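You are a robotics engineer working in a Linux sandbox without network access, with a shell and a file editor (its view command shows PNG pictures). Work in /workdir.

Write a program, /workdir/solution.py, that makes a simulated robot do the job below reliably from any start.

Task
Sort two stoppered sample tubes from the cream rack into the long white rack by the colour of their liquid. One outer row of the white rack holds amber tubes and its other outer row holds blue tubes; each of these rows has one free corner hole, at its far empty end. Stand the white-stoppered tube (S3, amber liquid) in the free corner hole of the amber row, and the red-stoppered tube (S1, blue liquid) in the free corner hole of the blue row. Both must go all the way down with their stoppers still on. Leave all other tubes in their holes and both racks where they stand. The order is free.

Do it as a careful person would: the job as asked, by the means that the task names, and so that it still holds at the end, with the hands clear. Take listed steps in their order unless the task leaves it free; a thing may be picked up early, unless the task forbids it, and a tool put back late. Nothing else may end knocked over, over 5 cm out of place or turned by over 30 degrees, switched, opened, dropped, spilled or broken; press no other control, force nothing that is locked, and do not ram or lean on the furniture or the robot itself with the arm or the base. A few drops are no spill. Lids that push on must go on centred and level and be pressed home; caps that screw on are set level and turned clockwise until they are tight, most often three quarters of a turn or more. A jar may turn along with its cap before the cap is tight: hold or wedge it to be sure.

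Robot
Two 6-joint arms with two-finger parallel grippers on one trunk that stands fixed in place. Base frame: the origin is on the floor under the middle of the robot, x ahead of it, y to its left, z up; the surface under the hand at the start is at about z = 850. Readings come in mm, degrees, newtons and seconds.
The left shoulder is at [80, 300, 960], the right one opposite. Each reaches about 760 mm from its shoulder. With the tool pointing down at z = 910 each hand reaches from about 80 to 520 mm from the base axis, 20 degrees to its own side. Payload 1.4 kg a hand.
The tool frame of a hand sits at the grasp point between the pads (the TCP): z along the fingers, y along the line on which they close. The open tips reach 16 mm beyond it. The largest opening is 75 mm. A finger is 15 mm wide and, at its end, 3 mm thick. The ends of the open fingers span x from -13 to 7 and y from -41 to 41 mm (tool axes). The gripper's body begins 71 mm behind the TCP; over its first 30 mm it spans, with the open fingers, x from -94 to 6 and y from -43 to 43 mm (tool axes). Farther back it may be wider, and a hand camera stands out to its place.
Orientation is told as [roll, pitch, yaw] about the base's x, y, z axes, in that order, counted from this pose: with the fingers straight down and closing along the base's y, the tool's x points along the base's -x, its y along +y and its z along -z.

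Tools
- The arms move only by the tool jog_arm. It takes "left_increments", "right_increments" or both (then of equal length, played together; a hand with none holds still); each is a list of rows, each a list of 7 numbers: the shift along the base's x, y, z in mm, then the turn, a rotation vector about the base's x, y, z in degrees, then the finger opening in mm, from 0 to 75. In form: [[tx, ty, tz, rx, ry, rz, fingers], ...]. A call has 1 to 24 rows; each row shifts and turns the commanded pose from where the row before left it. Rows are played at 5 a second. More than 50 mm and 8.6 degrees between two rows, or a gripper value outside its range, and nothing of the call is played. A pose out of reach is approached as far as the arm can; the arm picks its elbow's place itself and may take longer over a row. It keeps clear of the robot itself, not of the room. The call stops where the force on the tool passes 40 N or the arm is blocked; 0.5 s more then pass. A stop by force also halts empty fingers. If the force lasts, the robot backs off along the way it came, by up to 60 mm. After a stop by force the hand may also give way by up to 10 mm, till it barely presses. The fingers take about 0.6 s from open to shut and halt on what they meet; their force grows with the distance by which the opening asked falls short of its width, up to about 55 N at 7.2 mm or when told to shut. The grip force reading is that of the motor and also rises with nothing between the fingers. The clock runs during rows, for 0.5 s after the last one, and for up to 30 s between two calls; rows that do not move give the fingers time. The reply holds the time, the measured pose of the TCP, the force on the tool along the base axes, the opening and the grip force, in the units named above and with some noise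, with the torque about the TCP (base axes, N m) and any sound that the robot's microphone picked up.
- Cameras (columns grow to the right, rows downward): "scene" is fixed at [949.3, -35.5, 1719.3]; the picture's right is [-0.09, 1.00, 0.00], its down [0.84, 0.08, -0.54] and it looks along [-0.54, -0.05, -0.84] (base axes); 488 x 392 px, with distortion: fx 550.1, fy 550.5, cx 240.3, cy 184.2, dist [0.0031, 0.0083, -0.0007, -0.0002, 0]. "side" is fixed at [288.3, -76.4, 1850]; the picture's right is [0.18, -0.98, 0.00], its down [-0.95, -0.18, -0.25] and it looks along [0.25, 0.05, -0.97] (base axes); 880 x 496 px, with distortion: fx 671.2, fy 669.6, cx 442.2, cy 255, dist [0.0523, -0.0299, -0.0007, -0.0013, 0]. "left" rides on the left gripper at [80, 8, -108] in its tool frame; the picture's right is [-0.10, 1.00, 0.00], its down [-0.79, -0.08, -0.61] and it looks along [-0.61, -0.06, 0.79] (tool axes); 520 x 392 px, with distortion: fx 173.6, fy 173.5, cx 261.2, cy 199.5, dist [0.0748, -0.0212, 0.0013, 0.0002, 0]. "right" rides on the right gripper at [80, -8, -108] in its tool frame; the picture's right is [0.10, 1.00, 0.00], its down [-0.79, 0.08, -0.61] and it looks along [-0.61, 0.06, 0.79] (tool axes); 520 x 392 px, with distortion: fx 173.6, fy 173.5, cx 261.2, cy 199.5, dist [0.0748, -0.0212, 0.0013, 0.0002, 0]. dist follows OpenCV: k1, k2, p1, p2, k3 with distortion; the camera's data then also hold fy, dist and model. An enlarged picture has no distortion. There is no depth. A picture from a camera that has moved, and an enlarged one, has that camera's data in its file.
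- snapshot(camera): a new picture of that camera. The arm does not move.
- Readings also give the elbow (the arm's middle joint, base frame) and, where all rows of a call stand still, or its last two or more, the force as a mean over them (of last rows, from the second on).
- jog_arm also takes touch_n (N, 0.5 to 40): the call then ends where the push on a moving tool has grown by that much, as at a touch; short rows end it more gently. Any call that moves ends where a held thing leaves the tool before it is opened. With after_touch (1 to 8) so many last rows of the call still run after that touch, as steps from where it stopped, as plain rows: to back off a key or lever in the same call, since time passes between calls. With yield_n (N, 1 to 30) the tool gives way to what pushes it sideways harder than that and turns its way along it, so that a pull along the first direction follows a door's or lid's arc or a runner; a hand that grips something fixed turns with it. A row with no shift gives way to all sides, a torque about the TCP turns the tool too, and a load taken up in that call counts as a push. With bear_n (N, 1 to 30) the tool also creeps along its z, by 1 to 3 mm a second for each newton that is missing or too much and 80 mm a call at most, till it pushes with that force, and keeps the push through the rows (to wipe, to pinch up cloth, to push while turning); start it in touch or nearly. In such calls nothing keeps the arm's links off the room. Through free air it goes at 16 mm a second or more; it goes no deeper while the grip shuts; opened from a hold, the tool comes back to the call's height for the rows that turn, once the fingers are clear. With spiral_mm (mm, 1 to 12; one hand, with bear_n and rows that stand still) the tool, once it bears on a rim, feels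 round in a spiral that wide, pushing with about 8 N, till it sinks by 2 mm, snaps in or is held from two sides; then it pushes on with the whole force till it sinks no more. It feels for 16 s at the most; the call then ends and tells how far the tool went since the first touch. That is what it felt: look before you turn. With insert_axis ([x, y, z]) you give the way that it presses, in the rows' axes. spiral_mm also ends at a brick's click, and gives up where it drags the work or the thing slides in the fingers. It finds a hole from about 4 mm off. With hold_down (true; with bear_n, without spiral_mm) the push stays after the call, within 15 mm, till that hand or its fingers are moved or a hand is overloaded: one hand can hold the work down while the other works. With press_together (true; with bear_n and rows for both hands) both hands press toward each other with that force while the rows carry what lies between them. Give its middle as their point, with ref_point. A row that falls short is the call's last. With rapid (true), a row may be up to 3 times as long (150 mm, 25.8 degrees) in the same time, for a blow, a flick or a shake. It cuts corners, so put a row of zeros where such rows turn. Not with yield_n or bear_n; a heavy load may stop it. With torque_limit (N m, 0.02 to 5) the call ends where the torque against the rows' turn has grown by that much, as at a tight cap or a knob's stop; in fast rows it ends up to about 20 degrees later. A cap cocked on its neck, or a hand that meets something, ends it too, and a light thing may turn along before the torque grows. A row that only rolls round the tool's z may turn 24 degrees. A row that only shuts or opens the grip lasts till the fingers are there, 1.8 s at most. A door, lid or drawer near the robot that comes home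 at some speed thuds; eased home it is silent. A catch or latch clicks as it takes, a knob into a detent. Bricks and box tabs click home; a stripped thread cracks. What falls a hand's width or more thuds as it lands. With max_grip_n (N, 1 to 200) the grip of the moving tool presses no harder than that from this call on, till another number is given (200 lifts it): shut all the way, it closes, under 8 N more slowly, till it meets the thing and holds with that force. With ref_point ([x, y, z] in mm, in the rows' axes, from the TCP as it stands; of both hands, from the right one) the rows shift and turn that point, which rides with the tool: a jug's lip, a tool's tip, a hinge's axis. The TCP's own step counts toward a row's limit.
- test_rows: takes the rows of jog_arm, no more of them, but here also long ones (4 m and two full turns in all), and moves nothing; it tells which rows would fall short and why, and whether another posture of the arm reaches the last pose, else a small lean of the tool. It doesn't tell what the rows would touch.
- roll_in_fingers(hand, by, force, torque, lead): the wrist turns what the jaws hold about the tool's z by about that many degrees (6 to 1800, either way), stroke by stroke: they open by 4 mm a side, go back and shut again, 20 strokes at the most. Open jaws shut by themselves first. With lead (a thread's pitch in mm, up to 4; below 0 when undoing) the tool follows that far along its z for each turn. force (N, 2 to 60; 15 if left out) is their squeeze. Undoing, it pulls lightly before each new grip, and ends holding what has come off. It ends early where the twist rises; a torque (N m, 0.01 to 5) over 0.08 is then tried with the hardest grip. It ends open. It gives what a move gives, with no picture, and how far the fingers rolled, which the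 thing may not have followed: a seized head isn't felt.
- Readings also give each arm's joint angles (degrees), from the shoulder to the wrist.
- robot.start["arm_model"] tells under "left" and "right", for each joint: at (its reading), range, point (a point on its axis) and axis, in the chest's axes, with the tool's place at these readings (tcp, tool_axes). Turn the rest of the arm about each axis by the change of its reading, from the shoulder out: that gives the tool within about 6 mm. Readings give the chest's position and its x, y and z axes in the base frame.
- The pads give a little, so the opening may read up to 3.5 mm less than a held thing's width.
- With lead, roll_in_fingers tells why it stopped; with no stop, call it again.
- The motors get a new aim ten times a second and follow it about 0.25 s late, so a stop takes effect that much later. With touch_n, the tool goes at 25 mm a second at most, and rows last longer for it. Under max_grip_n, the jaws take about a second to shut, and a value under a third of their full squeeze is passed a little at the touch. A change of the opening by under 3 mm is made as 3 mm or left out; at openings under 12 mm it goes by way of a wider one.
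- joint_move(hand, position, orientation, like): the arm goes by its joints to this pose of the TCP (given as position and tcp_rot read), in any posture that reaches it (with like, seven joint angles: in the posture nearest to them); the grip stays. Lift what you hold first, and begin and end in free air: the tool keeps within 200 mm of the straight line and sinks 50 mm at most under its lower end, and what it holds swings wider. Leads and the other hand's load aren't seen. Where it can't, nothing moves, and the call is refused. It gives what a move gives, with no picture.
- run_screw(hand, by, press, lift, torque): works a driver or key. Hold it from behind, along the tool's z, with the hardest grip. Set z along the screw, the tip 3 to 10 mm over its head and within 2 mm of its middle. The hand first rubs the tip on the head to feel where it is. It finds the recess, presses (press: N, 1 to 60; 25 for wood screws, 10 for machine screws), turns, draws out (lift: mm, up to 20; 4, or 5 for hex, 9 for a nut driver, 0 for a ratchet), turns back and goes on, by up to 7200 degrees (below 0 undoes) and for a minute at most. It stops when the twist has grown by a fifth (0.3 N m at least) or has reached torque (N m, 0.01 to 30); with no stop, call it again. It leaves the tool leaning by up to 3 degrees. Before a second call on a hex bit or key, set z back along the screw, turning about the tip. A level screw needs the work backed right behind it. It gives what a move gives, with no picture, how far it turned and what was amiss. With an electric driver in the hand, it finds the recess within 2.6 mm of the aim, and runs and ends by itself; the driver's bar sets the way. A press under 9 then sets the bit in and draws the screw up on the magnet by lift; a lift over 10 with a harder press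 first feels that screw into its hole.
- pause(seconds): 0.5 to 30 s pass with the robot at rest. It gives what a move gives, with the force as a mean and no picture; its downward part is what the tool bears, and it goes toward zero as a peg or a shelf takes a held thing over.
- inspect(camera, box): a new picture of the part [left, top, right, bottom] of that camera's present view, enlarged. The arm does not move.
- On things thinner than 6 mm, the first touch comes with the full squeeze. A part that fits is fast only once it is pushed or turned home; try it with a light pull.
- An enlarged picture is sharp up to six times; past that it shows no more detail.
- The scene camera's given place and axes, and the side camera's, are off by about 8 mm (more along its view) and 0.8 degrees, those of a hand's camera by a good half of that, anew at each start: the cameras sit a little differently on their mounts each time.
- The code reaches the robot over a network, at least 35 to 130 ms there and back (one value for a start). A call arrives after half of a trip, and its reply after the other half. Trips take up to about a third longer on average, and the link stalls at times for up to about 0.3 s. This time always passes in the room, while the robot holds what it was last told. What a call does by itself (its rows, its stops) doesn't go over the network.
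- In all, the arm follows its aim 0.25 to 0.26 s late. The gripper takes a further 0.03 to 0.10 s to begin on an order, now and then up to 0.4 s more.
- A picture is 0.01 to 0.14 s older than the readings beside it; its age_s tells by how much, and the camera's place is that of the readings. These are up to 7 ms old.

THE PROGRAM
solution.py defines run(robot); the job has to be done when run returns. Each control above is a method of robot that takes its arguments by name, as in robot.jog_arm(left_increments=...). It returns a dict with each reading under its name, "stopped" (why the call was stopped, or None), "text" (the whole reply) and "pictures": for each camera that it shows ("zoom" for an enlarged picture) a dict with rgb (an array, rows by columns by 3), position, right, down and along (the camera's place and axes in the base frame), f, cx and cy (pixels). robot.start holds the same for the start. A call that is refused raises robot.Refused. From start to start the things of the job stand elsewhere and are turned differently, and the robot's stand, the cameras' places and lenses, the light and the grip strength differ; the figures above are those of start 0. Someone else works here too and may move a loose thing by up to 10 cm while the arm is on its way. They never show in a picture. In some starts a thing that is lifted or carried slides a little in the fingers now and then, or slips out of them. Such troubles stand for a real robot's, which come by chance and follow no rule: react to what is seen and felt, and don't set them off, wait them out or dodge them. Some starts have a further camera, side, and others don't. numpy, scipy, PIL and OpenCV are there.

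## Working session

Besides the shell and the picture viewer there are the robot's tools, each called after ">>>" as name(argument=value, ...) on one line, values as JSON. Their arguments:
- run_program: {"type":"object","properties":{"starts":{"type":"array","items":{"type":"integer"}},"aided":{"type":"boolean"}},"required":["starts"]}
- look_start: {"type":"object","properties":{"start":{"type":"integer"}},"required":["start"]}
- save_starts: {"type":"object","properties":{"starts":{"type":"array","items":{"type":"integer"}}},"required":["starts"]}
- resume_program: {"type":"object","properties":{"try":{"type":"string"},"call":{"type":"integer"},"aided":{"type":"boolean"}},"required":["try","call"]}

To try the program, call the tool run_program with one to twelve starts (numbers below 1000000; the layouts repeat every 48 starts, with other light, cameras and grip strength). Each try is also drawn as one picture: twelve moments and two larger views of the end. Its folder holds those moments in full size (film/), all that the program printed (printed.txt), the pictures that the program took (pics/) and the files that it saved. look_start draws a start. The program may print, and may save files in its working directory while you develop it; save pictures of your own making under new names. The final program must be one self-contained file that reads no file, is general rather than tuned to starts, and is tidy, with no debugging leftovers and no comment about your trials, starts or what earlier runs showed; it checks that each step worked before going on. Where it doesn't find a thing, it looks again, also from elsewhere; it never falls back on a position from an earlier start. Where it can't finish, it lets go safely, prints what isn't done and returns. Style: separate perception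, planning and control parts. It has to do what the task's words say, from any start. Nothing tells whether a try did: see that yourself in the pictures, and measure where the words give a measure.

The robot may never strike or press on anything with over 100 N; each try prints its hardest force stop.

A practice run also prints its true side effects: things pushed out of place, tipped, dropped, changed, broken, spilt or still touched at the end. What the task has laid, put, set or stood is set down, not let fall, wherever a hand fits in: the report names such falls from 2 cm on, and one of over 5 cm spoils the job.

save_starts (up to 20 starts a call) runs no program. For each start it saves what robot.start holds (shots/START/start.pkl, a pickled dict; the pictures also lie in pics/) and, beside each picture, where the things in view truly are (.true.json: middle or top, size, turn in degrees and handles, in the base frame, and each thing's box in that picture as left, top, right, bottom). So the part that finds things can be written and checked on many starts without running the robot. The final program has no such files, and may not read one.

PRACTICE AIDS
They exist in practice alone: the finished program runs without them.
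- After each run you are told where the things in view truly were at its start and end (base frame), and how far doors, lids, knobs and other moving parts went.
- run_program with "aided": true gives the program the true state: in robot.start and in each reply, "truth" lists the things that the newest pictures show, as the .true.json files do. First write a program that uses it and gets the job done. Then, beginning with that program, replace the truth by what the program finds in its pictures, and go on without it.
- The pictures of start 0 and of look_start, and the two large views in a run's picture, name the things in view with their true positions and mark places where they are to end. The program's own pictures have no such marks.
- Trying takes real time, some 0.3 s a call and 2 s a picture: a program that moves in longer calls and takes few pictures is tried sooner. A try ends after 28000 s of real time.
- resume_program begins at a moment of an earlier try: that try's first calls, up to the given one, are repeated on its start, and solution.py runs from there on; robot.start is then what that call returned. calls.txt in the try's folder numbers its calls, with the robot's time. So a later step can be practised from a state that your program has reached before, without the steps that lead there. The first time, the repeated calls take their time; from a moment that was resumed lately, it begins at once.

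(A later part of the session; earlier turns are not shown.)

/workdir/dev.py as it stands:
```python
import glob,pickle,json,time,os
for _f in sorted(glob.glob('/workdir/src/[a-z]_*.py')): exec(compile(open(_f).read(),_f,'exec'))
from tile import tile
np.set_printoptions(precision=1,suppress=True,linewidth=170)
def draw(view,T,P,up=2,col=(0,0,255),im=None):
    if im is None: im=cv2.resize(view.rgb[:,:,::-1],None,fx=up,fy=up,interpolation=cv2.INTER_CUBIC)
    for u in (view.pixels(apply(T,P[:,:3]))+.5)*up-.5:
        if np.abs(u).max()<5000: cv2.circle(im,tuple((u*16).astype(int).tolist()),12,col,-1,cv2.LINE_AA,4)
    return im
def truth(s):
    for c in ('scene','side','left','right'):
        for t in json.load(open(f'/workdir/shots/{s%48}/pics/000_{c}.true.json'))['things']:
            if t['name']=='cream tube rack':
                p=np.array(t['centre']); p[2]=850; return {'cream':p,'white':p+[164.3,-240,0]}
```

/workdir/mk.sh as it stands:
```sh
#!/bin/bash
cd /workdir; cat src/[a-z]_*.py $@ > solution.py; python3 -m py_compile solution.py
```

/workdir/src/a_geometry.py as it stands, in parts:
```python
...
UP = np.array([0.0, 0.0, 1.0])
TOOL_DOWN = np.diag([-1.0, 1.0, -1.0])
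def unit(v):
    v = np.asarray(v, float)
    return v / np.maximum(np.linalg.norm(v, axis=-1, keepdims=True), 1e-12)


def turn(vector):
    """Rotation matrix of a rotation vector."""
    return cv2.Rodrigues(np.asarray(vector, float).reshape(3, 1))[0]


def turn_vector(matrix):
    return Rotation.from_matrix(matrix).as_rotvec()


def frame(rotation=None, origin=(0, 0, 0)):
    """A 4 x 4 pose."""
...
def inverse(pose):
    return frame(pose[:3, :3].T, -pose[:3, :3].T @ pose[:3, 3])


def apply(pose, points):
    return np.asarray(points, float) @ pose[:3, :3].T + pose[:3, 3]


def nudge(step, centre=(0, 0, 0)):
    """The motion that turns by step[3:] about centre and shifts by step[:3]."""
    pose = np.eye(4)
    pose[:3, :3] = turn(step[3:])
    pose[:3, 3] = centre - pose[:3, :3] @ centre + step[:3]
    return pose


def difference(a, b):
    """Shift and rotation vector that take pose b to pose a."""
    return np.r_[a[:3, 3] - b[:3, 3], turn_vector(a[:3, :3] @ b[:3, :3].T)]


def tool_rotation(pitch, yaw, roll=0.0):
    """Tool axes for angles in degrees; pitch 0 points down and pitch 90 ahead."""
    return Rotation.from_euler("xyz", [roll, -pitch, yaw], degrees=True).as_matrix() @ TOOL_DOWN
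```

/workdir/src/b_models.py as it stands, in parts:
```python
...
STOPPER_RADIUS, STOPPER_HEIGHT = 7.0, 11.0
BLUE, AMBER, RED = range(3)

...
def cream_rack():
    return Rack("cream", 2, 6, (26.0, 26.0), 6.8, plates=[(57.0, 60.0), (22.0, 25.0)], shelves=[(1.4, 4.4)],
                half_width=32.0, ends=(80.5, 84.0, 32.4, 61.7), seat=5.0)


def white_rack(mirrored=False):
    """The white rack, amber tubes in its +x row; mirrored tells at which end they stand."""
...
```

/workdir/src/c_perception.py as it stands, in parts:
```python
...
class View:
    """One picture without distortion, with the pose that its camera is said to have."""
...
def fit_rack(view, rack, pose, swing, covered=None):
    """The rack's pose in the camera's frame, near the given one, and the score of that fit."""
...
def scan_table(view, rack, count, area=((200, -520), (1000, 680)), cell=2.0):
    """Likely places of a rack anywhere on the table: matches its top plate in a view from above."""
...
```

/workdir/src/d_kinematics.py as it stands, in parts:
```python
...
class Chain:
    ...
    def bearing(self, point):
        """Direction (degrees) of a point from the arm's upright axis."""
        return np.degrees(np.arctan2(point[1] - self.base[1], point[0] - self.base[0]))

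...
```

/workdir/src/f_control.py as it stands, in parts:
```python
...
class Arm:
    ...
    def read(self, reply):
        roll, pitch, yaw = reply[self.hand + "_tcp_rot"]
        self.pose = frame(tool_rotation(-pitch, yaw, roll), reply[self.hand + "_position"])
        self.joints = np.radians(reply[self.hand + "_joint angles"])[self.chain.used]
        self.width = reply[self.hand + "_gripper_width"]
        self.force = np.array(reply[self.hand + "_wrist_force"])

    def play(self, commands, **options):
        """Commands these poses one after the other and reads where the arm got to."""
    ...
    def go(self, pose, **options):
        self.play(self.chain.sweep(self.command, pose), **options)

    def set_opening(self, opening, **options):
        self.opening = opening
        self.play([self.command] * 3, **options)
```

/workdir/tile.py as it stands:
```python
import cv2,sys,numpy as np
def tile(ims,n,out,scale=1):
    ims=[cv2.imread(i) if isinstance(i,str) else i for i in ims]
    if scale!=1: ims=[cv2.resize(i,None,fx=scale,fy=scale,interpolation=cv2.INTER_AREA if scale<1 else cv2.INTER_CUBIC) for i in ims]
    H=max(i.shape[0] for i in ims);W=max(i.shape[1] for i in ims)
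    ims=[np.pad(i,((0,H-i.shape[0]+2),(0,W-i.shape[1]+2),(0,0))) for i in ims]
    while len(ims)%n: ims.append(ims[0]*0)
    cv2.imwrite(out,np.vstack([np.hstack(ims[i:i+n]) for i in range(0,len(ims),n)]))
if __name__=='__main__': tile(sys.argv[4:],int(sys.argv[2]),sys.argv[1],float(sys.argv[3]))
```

```bash
cd /workdir; cat > t3.py <<'E'
from dev import *
log,shots=pickle.load(open('runs/005_start9/out.pkl','rb'))
for a,b in zip(shots[::2],shots[1::2]):
    A,B=View(a[2]),View(b[2]); d=difference(A.pose,B.pose); print(a[0],d[:3],np.degrees(d[3:]).round(2),B.f,B.centre)
print(shots[0][2].keys())
E
python3 t3.py; sed -n 1,200p exp3.py | head -60
```

```text
w1 [0.1 0.  0. ] [-0. -0. -0.] 359.3 [256.  342.8]
w2 [0. 0. 0.] [0. 0. 0.] 359.1 [253.7 349.1]
w3 [0. 0. 0.] [-0. -0.  0.] 359.3 [254.5 342.8]
w4 [0. 0. 0.] [ 0. -0. -0.] 359.1 [258.5 351.2]
c1 [0. 0. 0.] [-0.  0. -0.] 529.9 [248.2 427.5]
c2 [ 0.   0.  -0.1] [-0.  0.  0.] 529.6 [256.  427.3]
c3 [0. 0. 0.] [ 0. -0.  0.] 444.2 [265.7 380.3]
c4 [0. 0. 0.] [-0. -0.  0.] 444.2 [264.6 376.8]
w5 [ 0.   0.1 -0.1] [-0. -0. -0.] 444.2 [265.  388.1]
w7 [0.2 0.2 0.1] [-0.  -0.  -0.1] 359.3 [263.3 339.2]
dict_keys(['position', 'right', 'down', 'along', 'f', 'cx', 'cy', 'fy', 'dist', 'model', 'age_s', 'rgb'])
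import pickle,time
def run(robot):
    np.set_printoptions(precision=1,suppress=True,linewidth=150)
    out=[];ctl=[]
    arms={h:Arm(robot,h) for h in('left','right')}
    v=View(robot.start['pictures']['side'])
    racks={'cream':cream_rack(),'white':white_rack()}
    W={k:scan_table(v,r,1)[0][1] for k,r in racks.items()}
    if W['white'][0,0]<0: W['white']=W['white']@frame(turn(np.pi*UP))
    def go(a,pose): a.follow(a.chain.sweep(a.pose,pose))
    def shot(a,name,tag,zoom=2):
        r=robot.inspect(camera=a.hand,box=[130*0+100,0,420,240])
        out.append(dict(tag=tag,hand=a.hand,rack=name,pic=r['pictures']['zoom'],pose=a.pose,q=a.joints,lead=a.lead,W=W[name]))
    def look(target,dist,elev,az,off=14):
        e,a=np.radians([elev,az]); v=np.array([np.cos(e)*np.cos(a),np.cos(e)*np.sin(a),-np.sin(e)])
        R=tool_rotation(90-elev-off,az); return frame(R,np.array(target)-dist*v-R@[80,0,-108])
    for a in arms.values():
        go(a,frame(a.pose[:3,:3],a.pose[:3,3]+[0,0,90]))
        go(a,frame(tool_rotation(45,0),a.chain.base+[330,0,1100]))
    rng=np.random.default_rng(1)
    for h,name,off in (('right','white',[0,-40,90]),('right','cream',[0,0,50]),('left','cream',[0,0,50]),('left','white',[0,40,90])):
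        a=arms[h]; P=W[name][:3,3]+off; az=a.chain.bearing(P)
        for i,(d,e,da) in enumerate([(250,38,0),(210,42,0),(300,25,0),(260,30,15),(260,30,-15)]):
            pose=look(P,d,e+(6 if name=='cream' else 0),az+da)
            if a.chain.solve(pose,a.joints)[1]>.5 or pose[2,3]<(1030 if name=='white' else 1000): print('skip',h,name,i);continue
            go(a,pose); shot(a,name,'big')
            if i==0 and name=='white' and h=='right':
                for dv in ([0,4,0],[0,-8,0],[0,8,0],[0,-4,0],[6,0,0],[-12,0,0],[12,0,0],[-6,0,0],[0,0,8],[0,0,-16],[0,0,16],[0,0,-8]):
                    pose=frame(None,dv)@pose
                    for k in range(4):
                        a.follow([pose]); ctl.append(np.r_[k,difference(a.pose,pose)*np.repeat([1,57.3],3)])
                    shot(a,name,'small')
        go(a,frame(tool_rotation(45,0),a.chain.base+[330,0,1100]))
    a=arms['right']
    go(a,frame(tool_rotation(88,-15),a.chain.base+[700*.966,-700*.259,1100]))
    for k in range(3): a.follow([frame(tool_rotation(88,-15),a.chain.base+[700*.966,-700*.259,1100])])
    print(a.pose[:3,3],np.degrees(a.joints),np.degrees(a.lead))
    print(robot.test_rows(right_increments=[[96.6,-25.9,0,0,0,0,75]])['text'][-200:])
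    c=a.chain.pose(a.joints+a.lead); pts=a.chain.forward(a.joints+a.lead)[2]; print('model short',np.linalg.norm(pts[3]+[96.6,-25.9,0]-pts[1])-516.2)
    pickle.dump((out,ctl,robot.start['arm_model']),open('out.pkl','wb'))
```

```bash
cd /workdir; cat >> src/c_perception.py <<'E'


def find_mount(view, mount, opening):
    """The camera's pose on the tool, from where the two dark fingertips show; None if they don't."""
    tips = np.array([[FINGER_EDGE, side * (opening / 2 + 1.8), FINGER_REACH] for side in (-1, 1)])
    grey = cv2.GaussianBlur(view.rgb.max(2), (0, 0), 1.0)
    dark = cv2.threshold(grey, 0, 1, cv2.THRESH_BINARY_INV + cv2.THRESH_OTSU)[1]
    count, labels = cv2.connectedComponents(cv2.morphologyEx(dark, cv2.MORPH_OPEN, np.ones((3, 3))))
    found = []
    for tip in tips:
        end, stem = view.pixels(apply(inverse(mount), [tip, tip - (0, -0.3 * tip[1], 35)]))
        column, row = np.clip(stem, 0, view.size - 1).astype(int)
        if not labels[row, column]:
            return None
        finger = np.argwhere(labels == labels[row, column])[:, ::-1]
        height = finger @ unit(end - view.pixels(apply(inverse(mount), tip - (0, 0, 10))))
        found.append(finger[height > height.max() - 2.5].mean(0))

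    def misses(origin):
        return (view.pixels(apply(inverse(frame(mount[:3, :3], origin)), tips)) - found).ravel()

    fit = optimize.least_squares(misses, mount[:3, 3])
    if np.abs(fit.fun).max() > 0.008 * view.f or np.linalg.norm(fit.x - mount[:3, 3]) > 16:
        return None
    return frame(mount[:3, :3], fit.x)
E
sed -i 's/^BLUE, AMBER, RED = range(3)/FINGER_EDGE, FINGER_REACH = 7.0, 16.0       # a fingertip'"'"'s corner, along the tool'"'"'s x and z\nBLUE, AMBER, RED = range(3)/' src/b_models.py
cat > src/g_hand.py <<'E'


class Hand(Arm):
    """An arm that steers by its camera.

    The motors read a pose that is some way off, so each hand keeps its own places for the racks,
    and the tilt that sets the racks upright in its pictures.
    """

    def __init__(self, robot, hand):
        super().__init__(robot, hand)
        self.lens = View(robot.start["pictures"][hand])
        self.mount = inverse(self.pose) @ self.lens.pose
        self.tilt = np.eye(3)
        self.places = {}

    def tool(self):
        return frame(self.tilt @ self.pose[:3, :3], self.pose[:3, 3])

    def camera(self):
        return self.tool() @ self.mount

    def as_read(self, pose):
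        return frame(self.tilt.T @ pose[:3, :3], pose[:3, 3])

    def zoom(self, points, margin=8.0, most=6.0):
        """An enlarged picture of points that are given in the camera's frame."""
        pixels = np.clip(self.lens.pixels(points), 0, self.lens.size)
        low, high = pixels.min(0) - margin, pixels.max(0) + margin
        half = self.lens.size / 2 * np.clip(((high - low) / self.lens.size).max(), 1 / most, 1)
        middle = np.clip((low + high) / 2, half, self.lens.size - half)
        box = [*map(float, middle - half), *map(float, middle + half)]
        return View(self.robot.inspect(camera=self.hand, box=box)["pictures"]["zoom"])

    def calibrate(self):
        tips = [[FINGER_EDGE, side * 42, z] for side in (-1, 1) for z in (-25, FINGER_REACH + 8)]
        mount = find_mount(self.zoom(apply(inverse(self.mount), tips)), self.mount, self.width)
        if mount is not None:
            self.mount = mount
        return mount is not None

    def note(self, rack, seen):
        """Takes in that the rack has this pose in the camera's frame."""
        place = self.pose @ self.mount @ seen
        lean = np.cross(place[:3, 2], UP)
        lean = unit(lean) * np.arcsin(np.linalg.norm(lean))
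        self.tilt = turn(lean)
        self.places[rack.name] = nudge(np.r_[0, 0, 0, lean], self.pose[:3, 3]) @ place

    def locate(self, rack, swing, focus=None):
        pose = inverse(self.camera()) @ self.places[rack.name]
        if swing > 0.1:
            view = View(self.robot.snapshot(camera=self.hand)["pictures"][self.hand])
            pose, score = fit_rack(view, rack, pose, swing)
            swing = 0.02
        view = self.zoom(apply(pose, rack.edges[:, :3] if focus is None else focus))
        pose, score = fit_rack(view, rack, pose, swing)
        self.note(rack, pose)
        return view, score

    def reach(self, pose, gain=1.0):
        """One move that takes the tool from where it is read toward a pose."""
        error = difference(self.as_read(pose), self.pose) * gain
        self.go(nudge(error, self.command[:3, 3]) @ self.command)
E
cat > exp6.py <<'E'
import pickle,time
np.set_printoptions(precision=1,suppress=True,linewidth=150)
def run(robot):
    out=[]
    PITCH=60
    R,L=Hand(robot,'right'),Hand(robot,'left')
    v=View(robot.start['pictures']['side'])
    cream,white=cream_rack(),white_rack()
    W={r.name:scan_table(v,r,1)[0][1] for r in (cream,white)}
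    for k in W:
        if W[k][0,0]<0: W[k]=W[k]@frame(turn(np.pi*UP))
    for a in (R,L):
        a.places=dict(W)
        a.go(frame(a.pose[:3,:3],a.pose[:3,3]+[0,0,90]))
        a.go(frame(tool_rotation(80,0),a.chain.base+[470,0,1120]))
        print(a.hand,a.calibrate(),a.mount[:3,3])
    def tr(rep,name='sample tube'):
        return [(t['centre'],t['tilt']) for t in rep.get('truth',{}).get('things',[]) if t['name']==name] if isinstance(rep.get('truth'),dict) else [(t['centre'],t['tilt']) for t in rep.get('truth',[]) if t['name']==name]
    def pose_at(a,rack,p,pitch,up=0,back=0):
        P=apply(a.places[rack.name],p); az=a.chain.bearing(P); r=np.radians(az)
        return frame(tool_rotation(pitch,az),P+[-back*np.cos(r),-back*np.sin(r),up])
    def fixed(cam,P,tag):
        lens=View(robot.start['pictures'][cam]); u=lens.pixels(apply(inverse(lens.pose),P)); h=lens.size/3/2; u=np.clip(u,h,lens.size-h)
        rep=robot.inspect(camera=cam,box=[*map(float,u-h),*map(float,u+h)]); out.append((tag,cam,rep['pictures']['zoom'],None)); print(tag,cam,tr(rep))
    def own(a,tag):
        pts=apply(inverse(a.camera()),a.tool()[:3,3]+np.array([[0,0,15],[0,0,-125]]))
        v=a.zoom(pts); out.append((tag,a.hand,v,a.tool(),a.mount,dict(a.places)))
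    for a,src,colour in ((R,[-13,13,105.5],AMBER),(L,[-13,65,105.5],BLUE)):
        a.go(pose_at(a,cream,src,45,up=80,back=30))
        print('look',a.locate(cream,.18)[1],a.places['cream'][:3,3]-W['cream'][:3,3],np.degrees(turn_vector(a.tilt)))
        a.opening=34
        a.go(a.as_read(pose_at(a,cream,src,PITCH,up=45)))
        for up in (35,25,12,0):
            s=a.locate(cream,.04)[1]; print(' at',round(s,2),(a.tool()[:3,3]-apply(a.places['cream'],src)))
            a.reach(pose_at(a,cream,src,PITCH,up=up))
        s=a.locate(cream,.04)[1]; e=a.tool()[:3,3]-apply(a.places['cream'],src); print(' at',round(s,2),e)
        own(a,'pre')
        a.opening=0; a.play([a.command]*6,max_grip_n=15); print('width',a.width)
        s=a.locate(cream,.04)[1]; e=a.tool()[:3,3]-apply(a.places['cream'],src); print(' gripped',round(s,2),e)
        held=inverse(a.tool())@a.places['cream']@frame(None,[src[0],src[1],5]); own(a,'grip'); fixed('scene',a.tool()[:3,3],'grip')
        for up in (30,60,110):
            a.reach(pose_at(a,cream,src,PITCH,up=up)); print('lift',a.width,a.force)
        own(a,'lift'); fixed('scene',a.tool()[:3,3]-[0,0,50],'lift')
        goal=white.goals[colour]+[0,0,105.5]
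        a.places['white']=frame(None,(a.places['cream'][:3,3]-W['cream'][:3,3])*[0,0,1])@W['white']
        a.go(a.as_read(pose_at(a,white,goal,PITCH-10,up=140,back=20)))
        print('look',a.locate(white,.18)[1],a.places['white'][:3,3]-W['white'][:3,3],np.degrees(turn_vector(a.tilt)))
        a.go(a.as_read(pose_at(a,white,goal,PITCH,up=110)))
        for up in (95,85,78,74,68,58,45,30,15,3,-2):
            s=a.locate(white,.04)[1]; tip=apply(inverse(a.places['white'])@a.tool()@held,[0,0,0])-white.goals[colour]; print(' at',round(s,2),tip,a.force)
            if up in(78,68,45): own(a,f'ins{up}'); fixed('scene',a.tool()[:3,3]-[0,0,70],f'ins{up}')
            t=pose_at(a,white,goal,PITCH); t[:3,3]=apply(a.places['white'],white.goals[colour])+[0,0,up]-t[:3,:3]@held[:3,3]
            a.reach(t)
        own(a,'seat')
        a.set_opening(26); a.go(frame(None,[0,0,50])@a.command); own(a,'free')
        a.go(frame(tool_rotation(80,0),a.chain.base+[470,0,1120]))
    pickle.dump([(o[0],o[1],o[2] if isinstance(o[2],dict) else dict(rgb=o[2].rgb,f=o[2].f,cx=o[2].centre[0],cy=o[2].centre[1],right=o[2].pose[:3,0],down=o[2].pose[:3,1],along=o[2].pose[:3,2],position=o[2].pose[:3,3]),*o[3:]) for o in out],open('out.pkl','wb'))
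E
./mk.sh exp6.py
```

```text
(no output)
```

>>> run_program(starts=[9], aided=true)

```text
start 9: the program ran to its end; ended at 90 s after 126 calls; force stops 0; side effects: spilled 33 ml or g; something was spilt; picture: runs/010_start9/film.png
truly, at the start (base frame, mm): sample tube middle [383.0, 154.0, 905.0], turned -90.0 degrees; white rack back row hole 15 top [592.0, -206.0, 887.0], turned -90.0 degrees; sample tube middle [383.0, 206.0, 905.0], turned -90.0 degrees; white rack front row hole 1 top [526.0, 6.0, 887.0], turned -90.0 degrees; tube stopper middle [383.0, 206.0, 957.0], turned -90.0 degrees; glass test tube middle [408.0, 179.0, 905.0], turned -90.0 degrees; cream tube rack middle [396.0, 140.0, 881.0], turned -90.0 degrees; tube stopper middle [383.0, 154.0, 957.0], turned -90.0 degrees; glass test tube middle [528.0, -206.0, 937.0], turned -90.0 degrees; glass test tube middle [408.0, 128.0, 905.0], turned -90.0 degrees; glass test tube middle [528.0, -191.0, 937.0], turned -90.0 degrees; glass test tube middle [528.0, -176.0, 937.0], turned -90.0 degrees; glass test tube middle [528.0, -161.0, 937.0], turned -90.0 degrees; glass test tube middle [527.0, -145.0, 937.0], turned -90.0 degrees; glass test tube middle [527.0, -130.0, 937.0], turned -90.0 degrees; blank tube middle [383.0, 76.0, 905.0], turned -90.0 degrees
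truly, at the end (base frame, mm): sample tube middle [593.0, -206.0, 937.0], turned -127.0 degrees; white rack back row hole 15 top [592.0, -206.0, 887.0], turned -90.0 degrees; sample tube middle [526.0, 5.0, 937.0], turned -107.0 degrees; white rack front row hole 1 top [526.0, 6.0, 887.0], turned -90.0 degrees; tube stopper middle [594.0, -205.0, 991.0], turned -132.0 degrees; glass test tube middle [528.0, -206.0, 937.0], turned -83.0 degrees; glass test tube middle [528.0, -190.0, 937.0], turned -90.0 degrees; glass test tube middle [526.0, -170.0, 941.0], turned -127.0 degrees; glass test tube middle [528.0, -160.0, 937.0], turned -89.0 degrees; glass test tube middle [526.0, -149.0, 937.0], turned -90.0 degrees; glass test tube middle [528.0, -135.0, 937.0], turned -108.0 degrees; glass test tube middle [526.0, -113.0, 937.0], turned -90.0 degrees; glass test tube middle [407.0, 182.0, 905.0], turned -90.0 degrees; glass test tube middle [593.0, -102.0, 937.0], turned -90.0 degrees; glass test tube middle [592.0, -83.0, 937.0], turned -72.0 degrees; glass test tube middle [408.0, 130.0, 905.0], turned -90.0 degrees
right False [  78.7   -7.7 -108.6]
left False [  80.     7.5 -107.9]
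look 0.871838982394707 [-5.9  1.8  7.1] [-0.8  1.1  0. ]
 at 0.81 [ 0.4  2.1 39.3]
 at 0.8 [ 0.6  0.7 34.7]
 at 0.8 [-1.  -1.7 26.4]
 at 0.82 [ 0.2  0.6 25.3]
 at 0.79 [-1.8 -1.9 -1. ]
width 13.5
 gripped 0.79 [-1.9 -1.9 -1.3]
grip scene [([384.0, 153.0, 905.0], 1), ([383.0, 206.0, 905.0], 1)]
lift 13.5 [-1.9 -2.2 -3.7]
lift 13.5 [ 0.1 -2.2 -3.3]
lift 13.5 [ 0.6 -1.6 -2.3]
lift scene [([386.0, 156.0, 1017.0], 1), ([383.0, 207.0, 905.0], 1)]
look 0.7244672662692755 [-14.6  -5.4   5.6] [1.2 1.4 0. ]
 at 0.67 [  3.9   3.6 110.9] [7.7 2.2 4.3]
 at 1.0 [-2.  -1.8 93.4] [7.7 1.  3. ]
 at 1.0 [ 0.7 -3.  88.1] [4.5 1.  2.5]
ins78 scene [([592.0, -210.0, 1025.0], 0), ([383.0, 207.0, 905.0], 1)]
 at 0.96 [ 1.1 -2.2 81.7] [3.5 0.4 2.6]
 at 0.97 [ 0.2 -0.1 74.8] [ 2.7 -0.5  0.7]
ins68 scene [([592.0, -207.0, 1012.0], 0), ([383.0, 207.0, 905.0], 1)]
 at 0.98 [-0.2  0.2 69.5] [ 2.1 -0.5  2.9]
 at 0.9 [ 0.1  2.  62.2] [3.6 0.4 4.1]
ins45 scene [([592.0, -205.0, 999.0], 0), ([383.0, 207.0, 905.0], 1)]
 at 0.79 [ 8.9  2.8 60.2] [-5.7 -2.8  0.1]
 at 0.96 [-4.7  0.  16.2] [3.4 0.5 2.4]
 at 0.96 [-1.7  0.5 12.9] [2.5 0.6 1.1]
 at 0.64 [4.  1.7 8.1] [4.3 1.5 2.9]
look 0.8771339687295215 [ 1.5 -3.   5. ] [0.7 1.2 0. ]
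 at 0.85 [ 1.1  2.3 42.5]
 at 0.84 [ 0.2  1.2 34.5]
 at 0.86 [-1.3 -1.  27.1]
 at 0.84 [ 1.4 -1.6 12.3]
 at 0.84 [ 0.5 -1.5  0.7]
width 12.2
 gripped 0.84 [ 0.3 -1.2 -0.8]
grip scene [([593.0, -206.0, 937.0], 2), ([383.0, 206.0, 905.0], 2)]
lift 12.2 [-0.8 -0.7 -1.7]
lift 12.2 [-1.6 -0.2 -3.7]
lift 12.2 [-2.  -0.2 -4.9]
lift scene [([593.0, -206.0, 937.0], 2), ([383.0, 206.0, 1016.0], 2)]
look 0.8751788571084407 [-5.3 -5.7  6.9] [1.4 1.1 0. ]
 at 0.84 [  2.5   5.8 105.9] [ 7.5 -4.8  4.4]
 at 0.84 [-0.7 -1.4 94.6] [ 9.6 -5.9  4.8]
 at 0.82 [-1.6 -0.9 83.8] [ 4.1 -3.1  1.8]
ins78 scene [([593.0, -206.0, 937.0], 2), ([523.0, 5.0, 1021.0], 2)]
 at 0.81 [-1.2 -1.2 79.2] [ 3.2 -2.5  2.7]
 at 0.82 [-0.2 -1.8 76.2] [ 1.3 -1.4  0.4]
ins68 scene [([593.0, -206.0, 937.0], 2), ([524.0, 4.0, 1013.0], 2)]
 at 0.82 [-1.2 -0.5 66. ] [-3.3  0.8 -1.7]
 at 0.82 [ 0.5  0.8 60.9] [ 1.7 -1.5  1.9]
ins45 scene [([593.0, -206.0, 937.0], 2), ([525.0, 6.0, 998.0], 2)]
 at 0.79 [ 0.5  0.8 45.8] [ 4.2 -2.9  2.1]
 at 0.77 [ 0.9  0.5 33.1] [ 3.4 -1.6  2.1]
 at 0.78 [ 1.3  0.3 22.5] [ 0.3 -1.   2.6]
 at 0.72 [0.9 0.6 4.1] [0.5 0.9 1.8]
```

View /workdir/runs/010_start9/film.png

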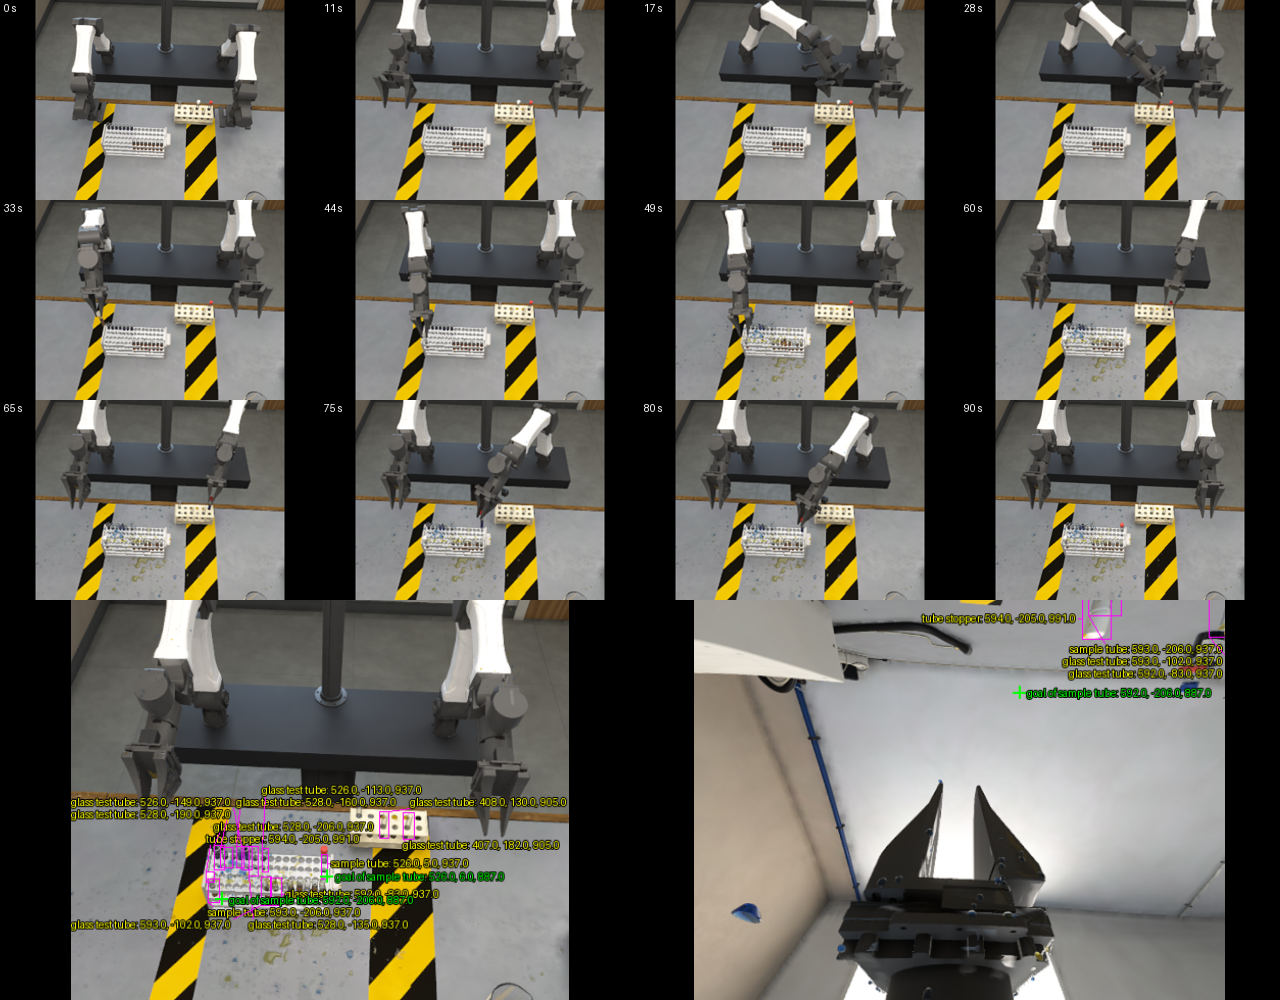

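```bash
cd /workdir; cat > t3.py <<'E'
from dev import *
import sys
o=pickle.load(open(sys.argv[1]+'/out.pkl','rb'))
own=[x for x in o if x[1] in('left','right')]
print([x[0] for x in own])
tile([x[2]['rgb'][::-1,::-1,::-1] for x in own][:9],3,'v/a.png')
tile([x[2]['rgb'][::-1,::-1,::-1] for x in own][9:],3,'v/b.png')
tile([x[2]['rgb'][:,:,::-1] for x in o if x[1]=='scene'],4,'v/c.png',.8)
E
python3 t3.py runs/010_start9; ls runs/010_start9/pics | head -20
```

```text
['pre', 'grip', 'lift', 'ins78', 'ins68', 'ins45', 'seat', 'free', 'pre', 'grip', 'lift', 'ins78', 'ins68', 'ins45', 'seat', 'free']
000_left.json
000_left.png
000_right.json
000_right.png
000_scene.json
000_scene.png
000_side.json
000_side.png
004_zoom.json
004_zoom.png
008_zoom.json
008_zoom.png
010_right.json
010_right.png
011_zoom.json
011_zoom.png
014_zoom.json
014_zoom.png
016_zoom.json
016_zoom.png
```

View /workdir/v/a.png

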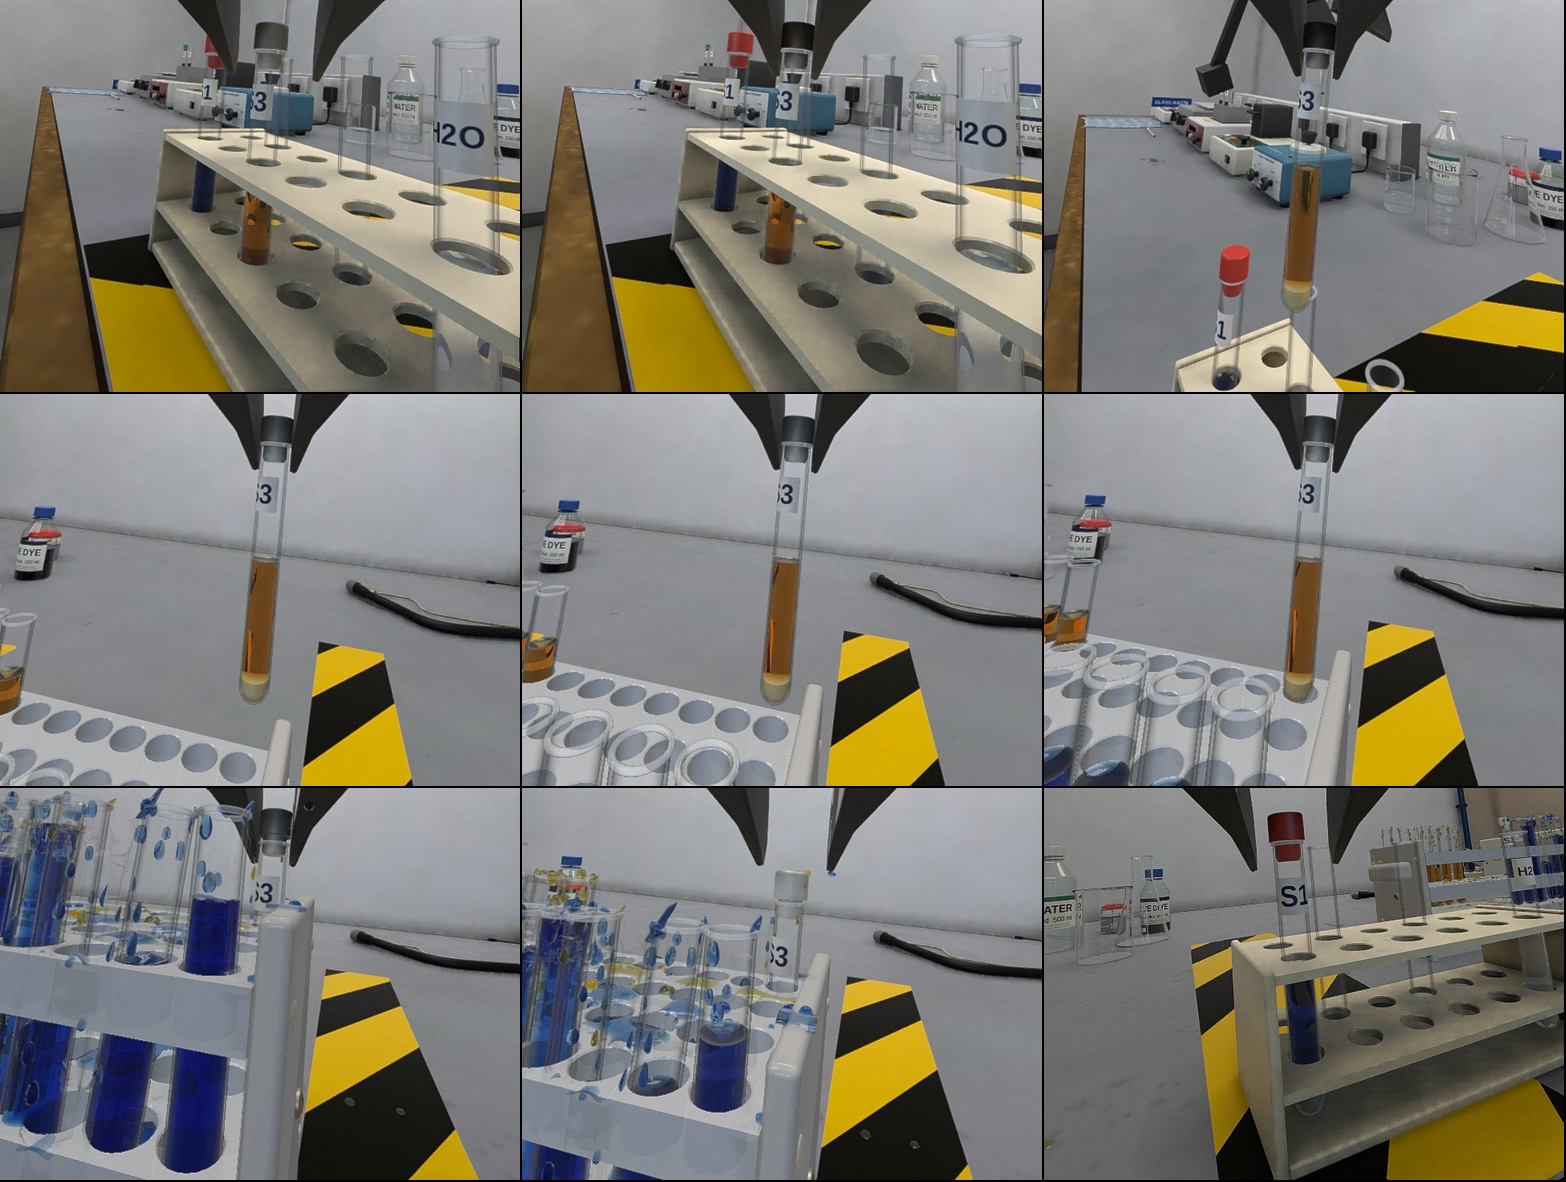

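```bash
cd /workdir; sed -n 42,68p runs/010_start9/calls.txt | cut -c1-220; ls runs/010_start9/pics | grep png | sed -n 24,44p | tr '\n' ' '; ls runs/010_start9/film
```

```text
42 38.6 s inspect
43 39.4 s jog_arm
44 39.5 s inspect
45 39.7 s inspect
46 39.8 s inspect
47 40.6 s jog_arm
48 40.7 s inspect
49 41.6 s jog_arm
50 41.6 s inspect
51 41.8 s inspect
52 41.9 s inspect
53 42.7 s jog_arm
54 42.8 s inspect
55 43.9 s jog_arm
56 44.0 s inspect
57 44.9 s jog_arm
58 44.9 s inspect
59 45.8 s jog_arm
60 45.9 s inspect
61 46.8 s jog_arm
62 46.9 s inspect
63 48.3 s jog_arm
64 49.3 s jog_arm
65 49.4 s inspect
66 51.2 s jog_arm
67 53.7 s jog_arm
68 53.8 s snapshot
044_zoom.png 045_zoom.png 046_zoom.png 049_zoom.png 051_zoom.png 052_zoom.png 053_zoom.png 055_zoom.png 057_zoom.png 058_zoom.png 059_zoom.png 061_zoom.png 064_zoom.png 066_zoom.png 068_zoom.png 070_zoom.png 074_zoom.png 077_left.png 078_zoom.png 081_zoom.png 083_zoom.png 00_0s.png
01_11s.png
02_17s.png
03_28s.png
04_33s.png
05_44s.png
06_49s.png
07_60s.png
08_65s.png
09_75s.png
10_80s.png
11_90s.png
```

```bash
cd /workdir; cat > t4.py <<'E'
from dev import *
import sys
tile([cv2.imread(f'{sys.argv[1]}/pics/{int(n):03d}_zoom.png')[::-1,::-1] for n in sys.argv[2:]],3,'v/a.png')
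E
python3 t4.py runs/010_start9 55 57 61 64 66 68
```

```text
(no output)
```

View /workdir/v/a.png

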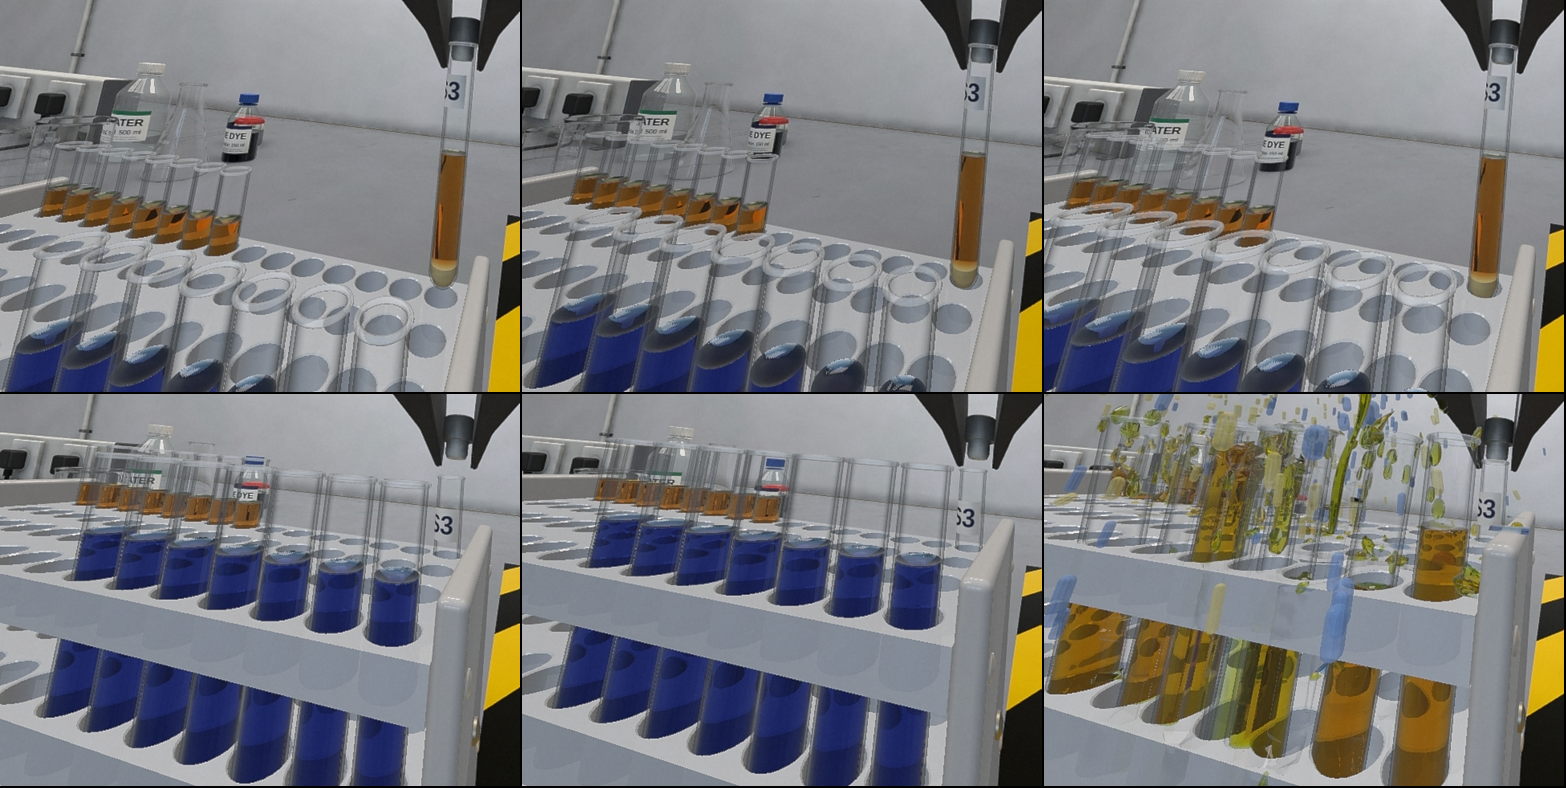

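```bash
cd /workdir; cat > t5.py <<'E'
from dev import *
import sys
white=white_rack(); W=frame(None,truth(9)['white'])
for n in (44,49,51,55,57,61,64,66,68):
    j=json.load(open(f'runs/010_start9/pics/{n:03d}_zoom.json')); j['rgb']=cv2.imread(f'runs/010_start9/pics/{n:03d}_zoom.png')[:,:,::-1]
    v=View(j); mount=frame(np.array([[0.10,1,0],[-.79,.08,-.61],[-.61,.06,.79]]).T,[80,-8,-108]); tool=v.pose@inverse(mount)
    T,s=fit_rack(v,white,inverse(v.pose)@frame(None,[-5,0,5])@W,0.1); t2=W@inverse(T)@inverse(mount)
    e=lambda t:Rotation.from_matrix(t[:3,:3]@TOOL_DOWN).as_euler('xyz',degrees=True)
    print(n,'read',tool[:3,3],e(tool),'seen',round(s,2),t2[:3,3],e(t2))
E
python3 t5.py
```

```text
44 read [ 587.4 -210.2 1081.3] [ -4.7 -61.9  13.9] seen 1.0 [ 589.3 -208.2 1075.9] [ -0.6 -60.6   7.5]
49 read [ 588.  -208.9 1074.5] [ -4.6 -62.   13.8] seen 0.96 [ 589.6 -207.4 1069.5] [ -0.6 -60.6   7.5]
51 read [ 587.2 -207.4 1067.9] [ -4.  -61.7  13.3] seen 0.96 [ 589.3 -205.9 1062.6] [  0.1 -60.3   7.1]
55 read [ 586.8 -207.3 1062.5] [ -3.6 -61.6  12.9] seen 0.98 [ 588.8 -205.9 1057.3] [  0.4 -60.4   6.8]
57 read [ 587.1 -206.5 1055.2] [ -3.2 -61.8  12.9] seen 0.89 [ 588.7 -204.5 1050. ] [  0.9 -60.6   6.7]
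61 read [ 592.5 -207.3 1051.8] [ -3.8 -63.7  13.1] seen 0.78 [ 594.  -204.1 1047.8] [  0.9 -62.6   6.6]
64 read [ 586.  -208.6 1009.2] [ -3.5 -59.4  12.9] seen 0.96 [ 587.7 -205.5 1004.1] [  0.3 -58.4   7.2]
66 read [ 587.3 -209.4 1005.9] [ -3.6 -60.3  12.9] seen 0.96 [ 589.  -205.3 1000.7] [  0.4 -59.4   7.1]
68 read [ 589.8 -209.  1000.6] [ -3.7 -62.3  13. ] seen 0.63 [ 591.4 -204.7  995.6] [  0.4 -61.2   6.8]
```

```bash
cd /workdir; python3 t4.py runs/010_start9 4 8
```

```text
(no output)
```

View /workdir/v/a.png

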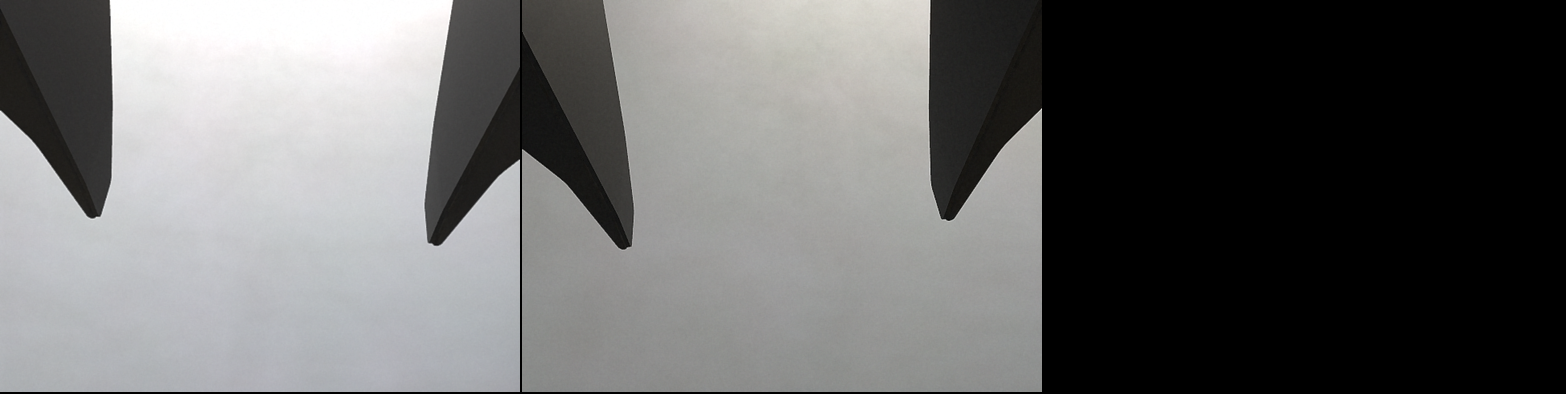

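```bash
cd /workdir; python3 - <<'E'
s=open('src/c_perception.py').read()
a=s.index("        end, stem = view.pixels"); b=s.index("        found.append(finger[")
s=s[:a]+'''        face = tip - list(itertools.product((0, 8, 16), (-4, 0, 4), (20, 26, 32)))
        columns, rows = np.clip(view.pixels(apply(inverse(mount), face)), 0, view.size - 1).astype(int).T
        votes = np.bincount(labels[rows, columns], minlength=2)[1:]
        if not votes.any():
            return None
        finger = np.argwhere(labels == votes.argmax() + 1)[:, ::-1]
        end, stem = view.pixels(apply(inverse(mount), [tip, tip - (0, 0, 10)]))
        height = finger @ unit(end - stem)
'''+s[b:]
s=s.replace("    count, labels = cv2.connectedComponents(cv2.morphologyEx(dark, cv2.MORPH_OPEN, np.ones((3, 3))))","    labels = cv2.connectedComponents(dark)[1]")
open('src/c_perception.py','w').write(s)
E
cat > expb.py <<'E'
import pickle,time
np.set_printoptions(precision=1,suppress=True,linewidth=150)
cream,white=cream_rack(),white_rack()
OUT=[]
def setup(robot,hands=('right','left')):
    H={h:Hand(robot,h) for h in ('right','left')}
    v=View(robot.start['pictures']['side'])
    W={r.name:scan_table(v,r,1)[0][1] for r in (cream,white)}
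    for k in W:
        if W[k][0,0]<0: W[k]=W[k]@frame(turn(np.pi*UP))
    for a in H.values():
        a.places=dict(W)
        a.go(frame(a.pose[:3,:3],a.pose[:3,3]+[0,0,90]))
        a.go(frame(tool_rotation(80,0),a.chain.base+[470,0,1120]))
        if a.hand in hands: print(a.hand,a.calibrate(),a.mount[:3,3])
    return H,W
def tr(rep,names=('sample tube','tube stopper')):
    t=rep.get('truth',[]); t=t.get('things',[]) if isinstance(t,dict) else t
    return [(x['name'][:1],*x['centre'],x['tilt']) for x in t if x['name'] in names]
def pose_at(a,rack,p,pitch,up=0,back=0):
    P=apply(a.places[rack.name],p); az=a.chain.bearing(P); r=np.radians(az)
    return frame(tool_rotation(pitch,az),P+[-back*np.cos(r),-back*np.sin(r),up])
def pic(v): return dict(rgb=v.rgb,f=v.f,cx=v.centre[0],cy=v.centre[1],right=v.pose[:3,0],down=v.pose[:3,1],along=v.pose[:3,2],position=v.pose[:3,3])
def fixed(robot,cam,P,tag,z=3):
    lens=View(robot.start['pictures'][cam]); u=lens.pixels(apply(inverse(lens.pose),P)); h=lens.size/z/2; u=np.clip(u,h,lens.size-h)
    rep=robot.inspect(camera=cam,box=[*map(float,u-h),*map(float,u+h)]); OUT.append((tag,cam,rep['pictures']['zoom'],tr(rep))); return tr(rep)
def own(a,tag,lo=-125):
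    v=a.zoom(apply(inverse(a.camera()),a.tool()[:3,3]+np.array([[0,0,20],[0,0,lo]]))); OUT.append((tag,a.hand,pic(v),a.tool(),a.mount,dict(a.places),a.width))
def save(): pickle.dump(OUT,open('out.pkl','wb'))
def rel(a,rack,p):
    e=a.tool()[:3,3]-apply(a.places[rack.name],p); az=np.radians(a.chain.bearing(a.tool()[:3,3])); return turn(-az*UP)@e
E
cat > exp7.py <<'E'
def run(robot):
    H,W=setup(robot)
    a=H['left']; src=[-13,65,105.5]
    a.go(pose_at(a,cream,src,45,up=80,back=30)); a.locate(cream,.18)
    for pitch,up,back in ((60,0,0),(60,-12,0),(60,-20,0),(60,-20,8),(60,-12,12),(60,8,0),(60,16,0),(30,-10,0),(30,-20,0),(80,-20,0),(80,-15,8)):
        a.opening=30
        a.go(a.as_read(pose_at(a,cream,src,pitch,up=40,back=back)))
        for u in (28,18,8,0):
            a.locate(cream,.04); a.reach(pose_at(a,cream,src,pitch,up=up+u,back=back))
        a.locate(cream,.04); e=rel(a,cream,src); ws=[]
        for f in (3,8,15,30)+((200,) if up in(0,-20) and pitch==60 and back==0 else ()):
            a.opening=0; a.play([a.command]*(8 if f==3 else 3),max_grip_n=f); ws.append(a.width)
        print(pitch,up,back,'at',e,'widths',ws); own(a,f'{pitch} {up} {back}',-40)
        a.set_opening(30)
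    a.go(frame(None,[0,0,80])@a.command)
    save()
E
./mk.sh expb.py exp7.py
```

```text
(no output)
```

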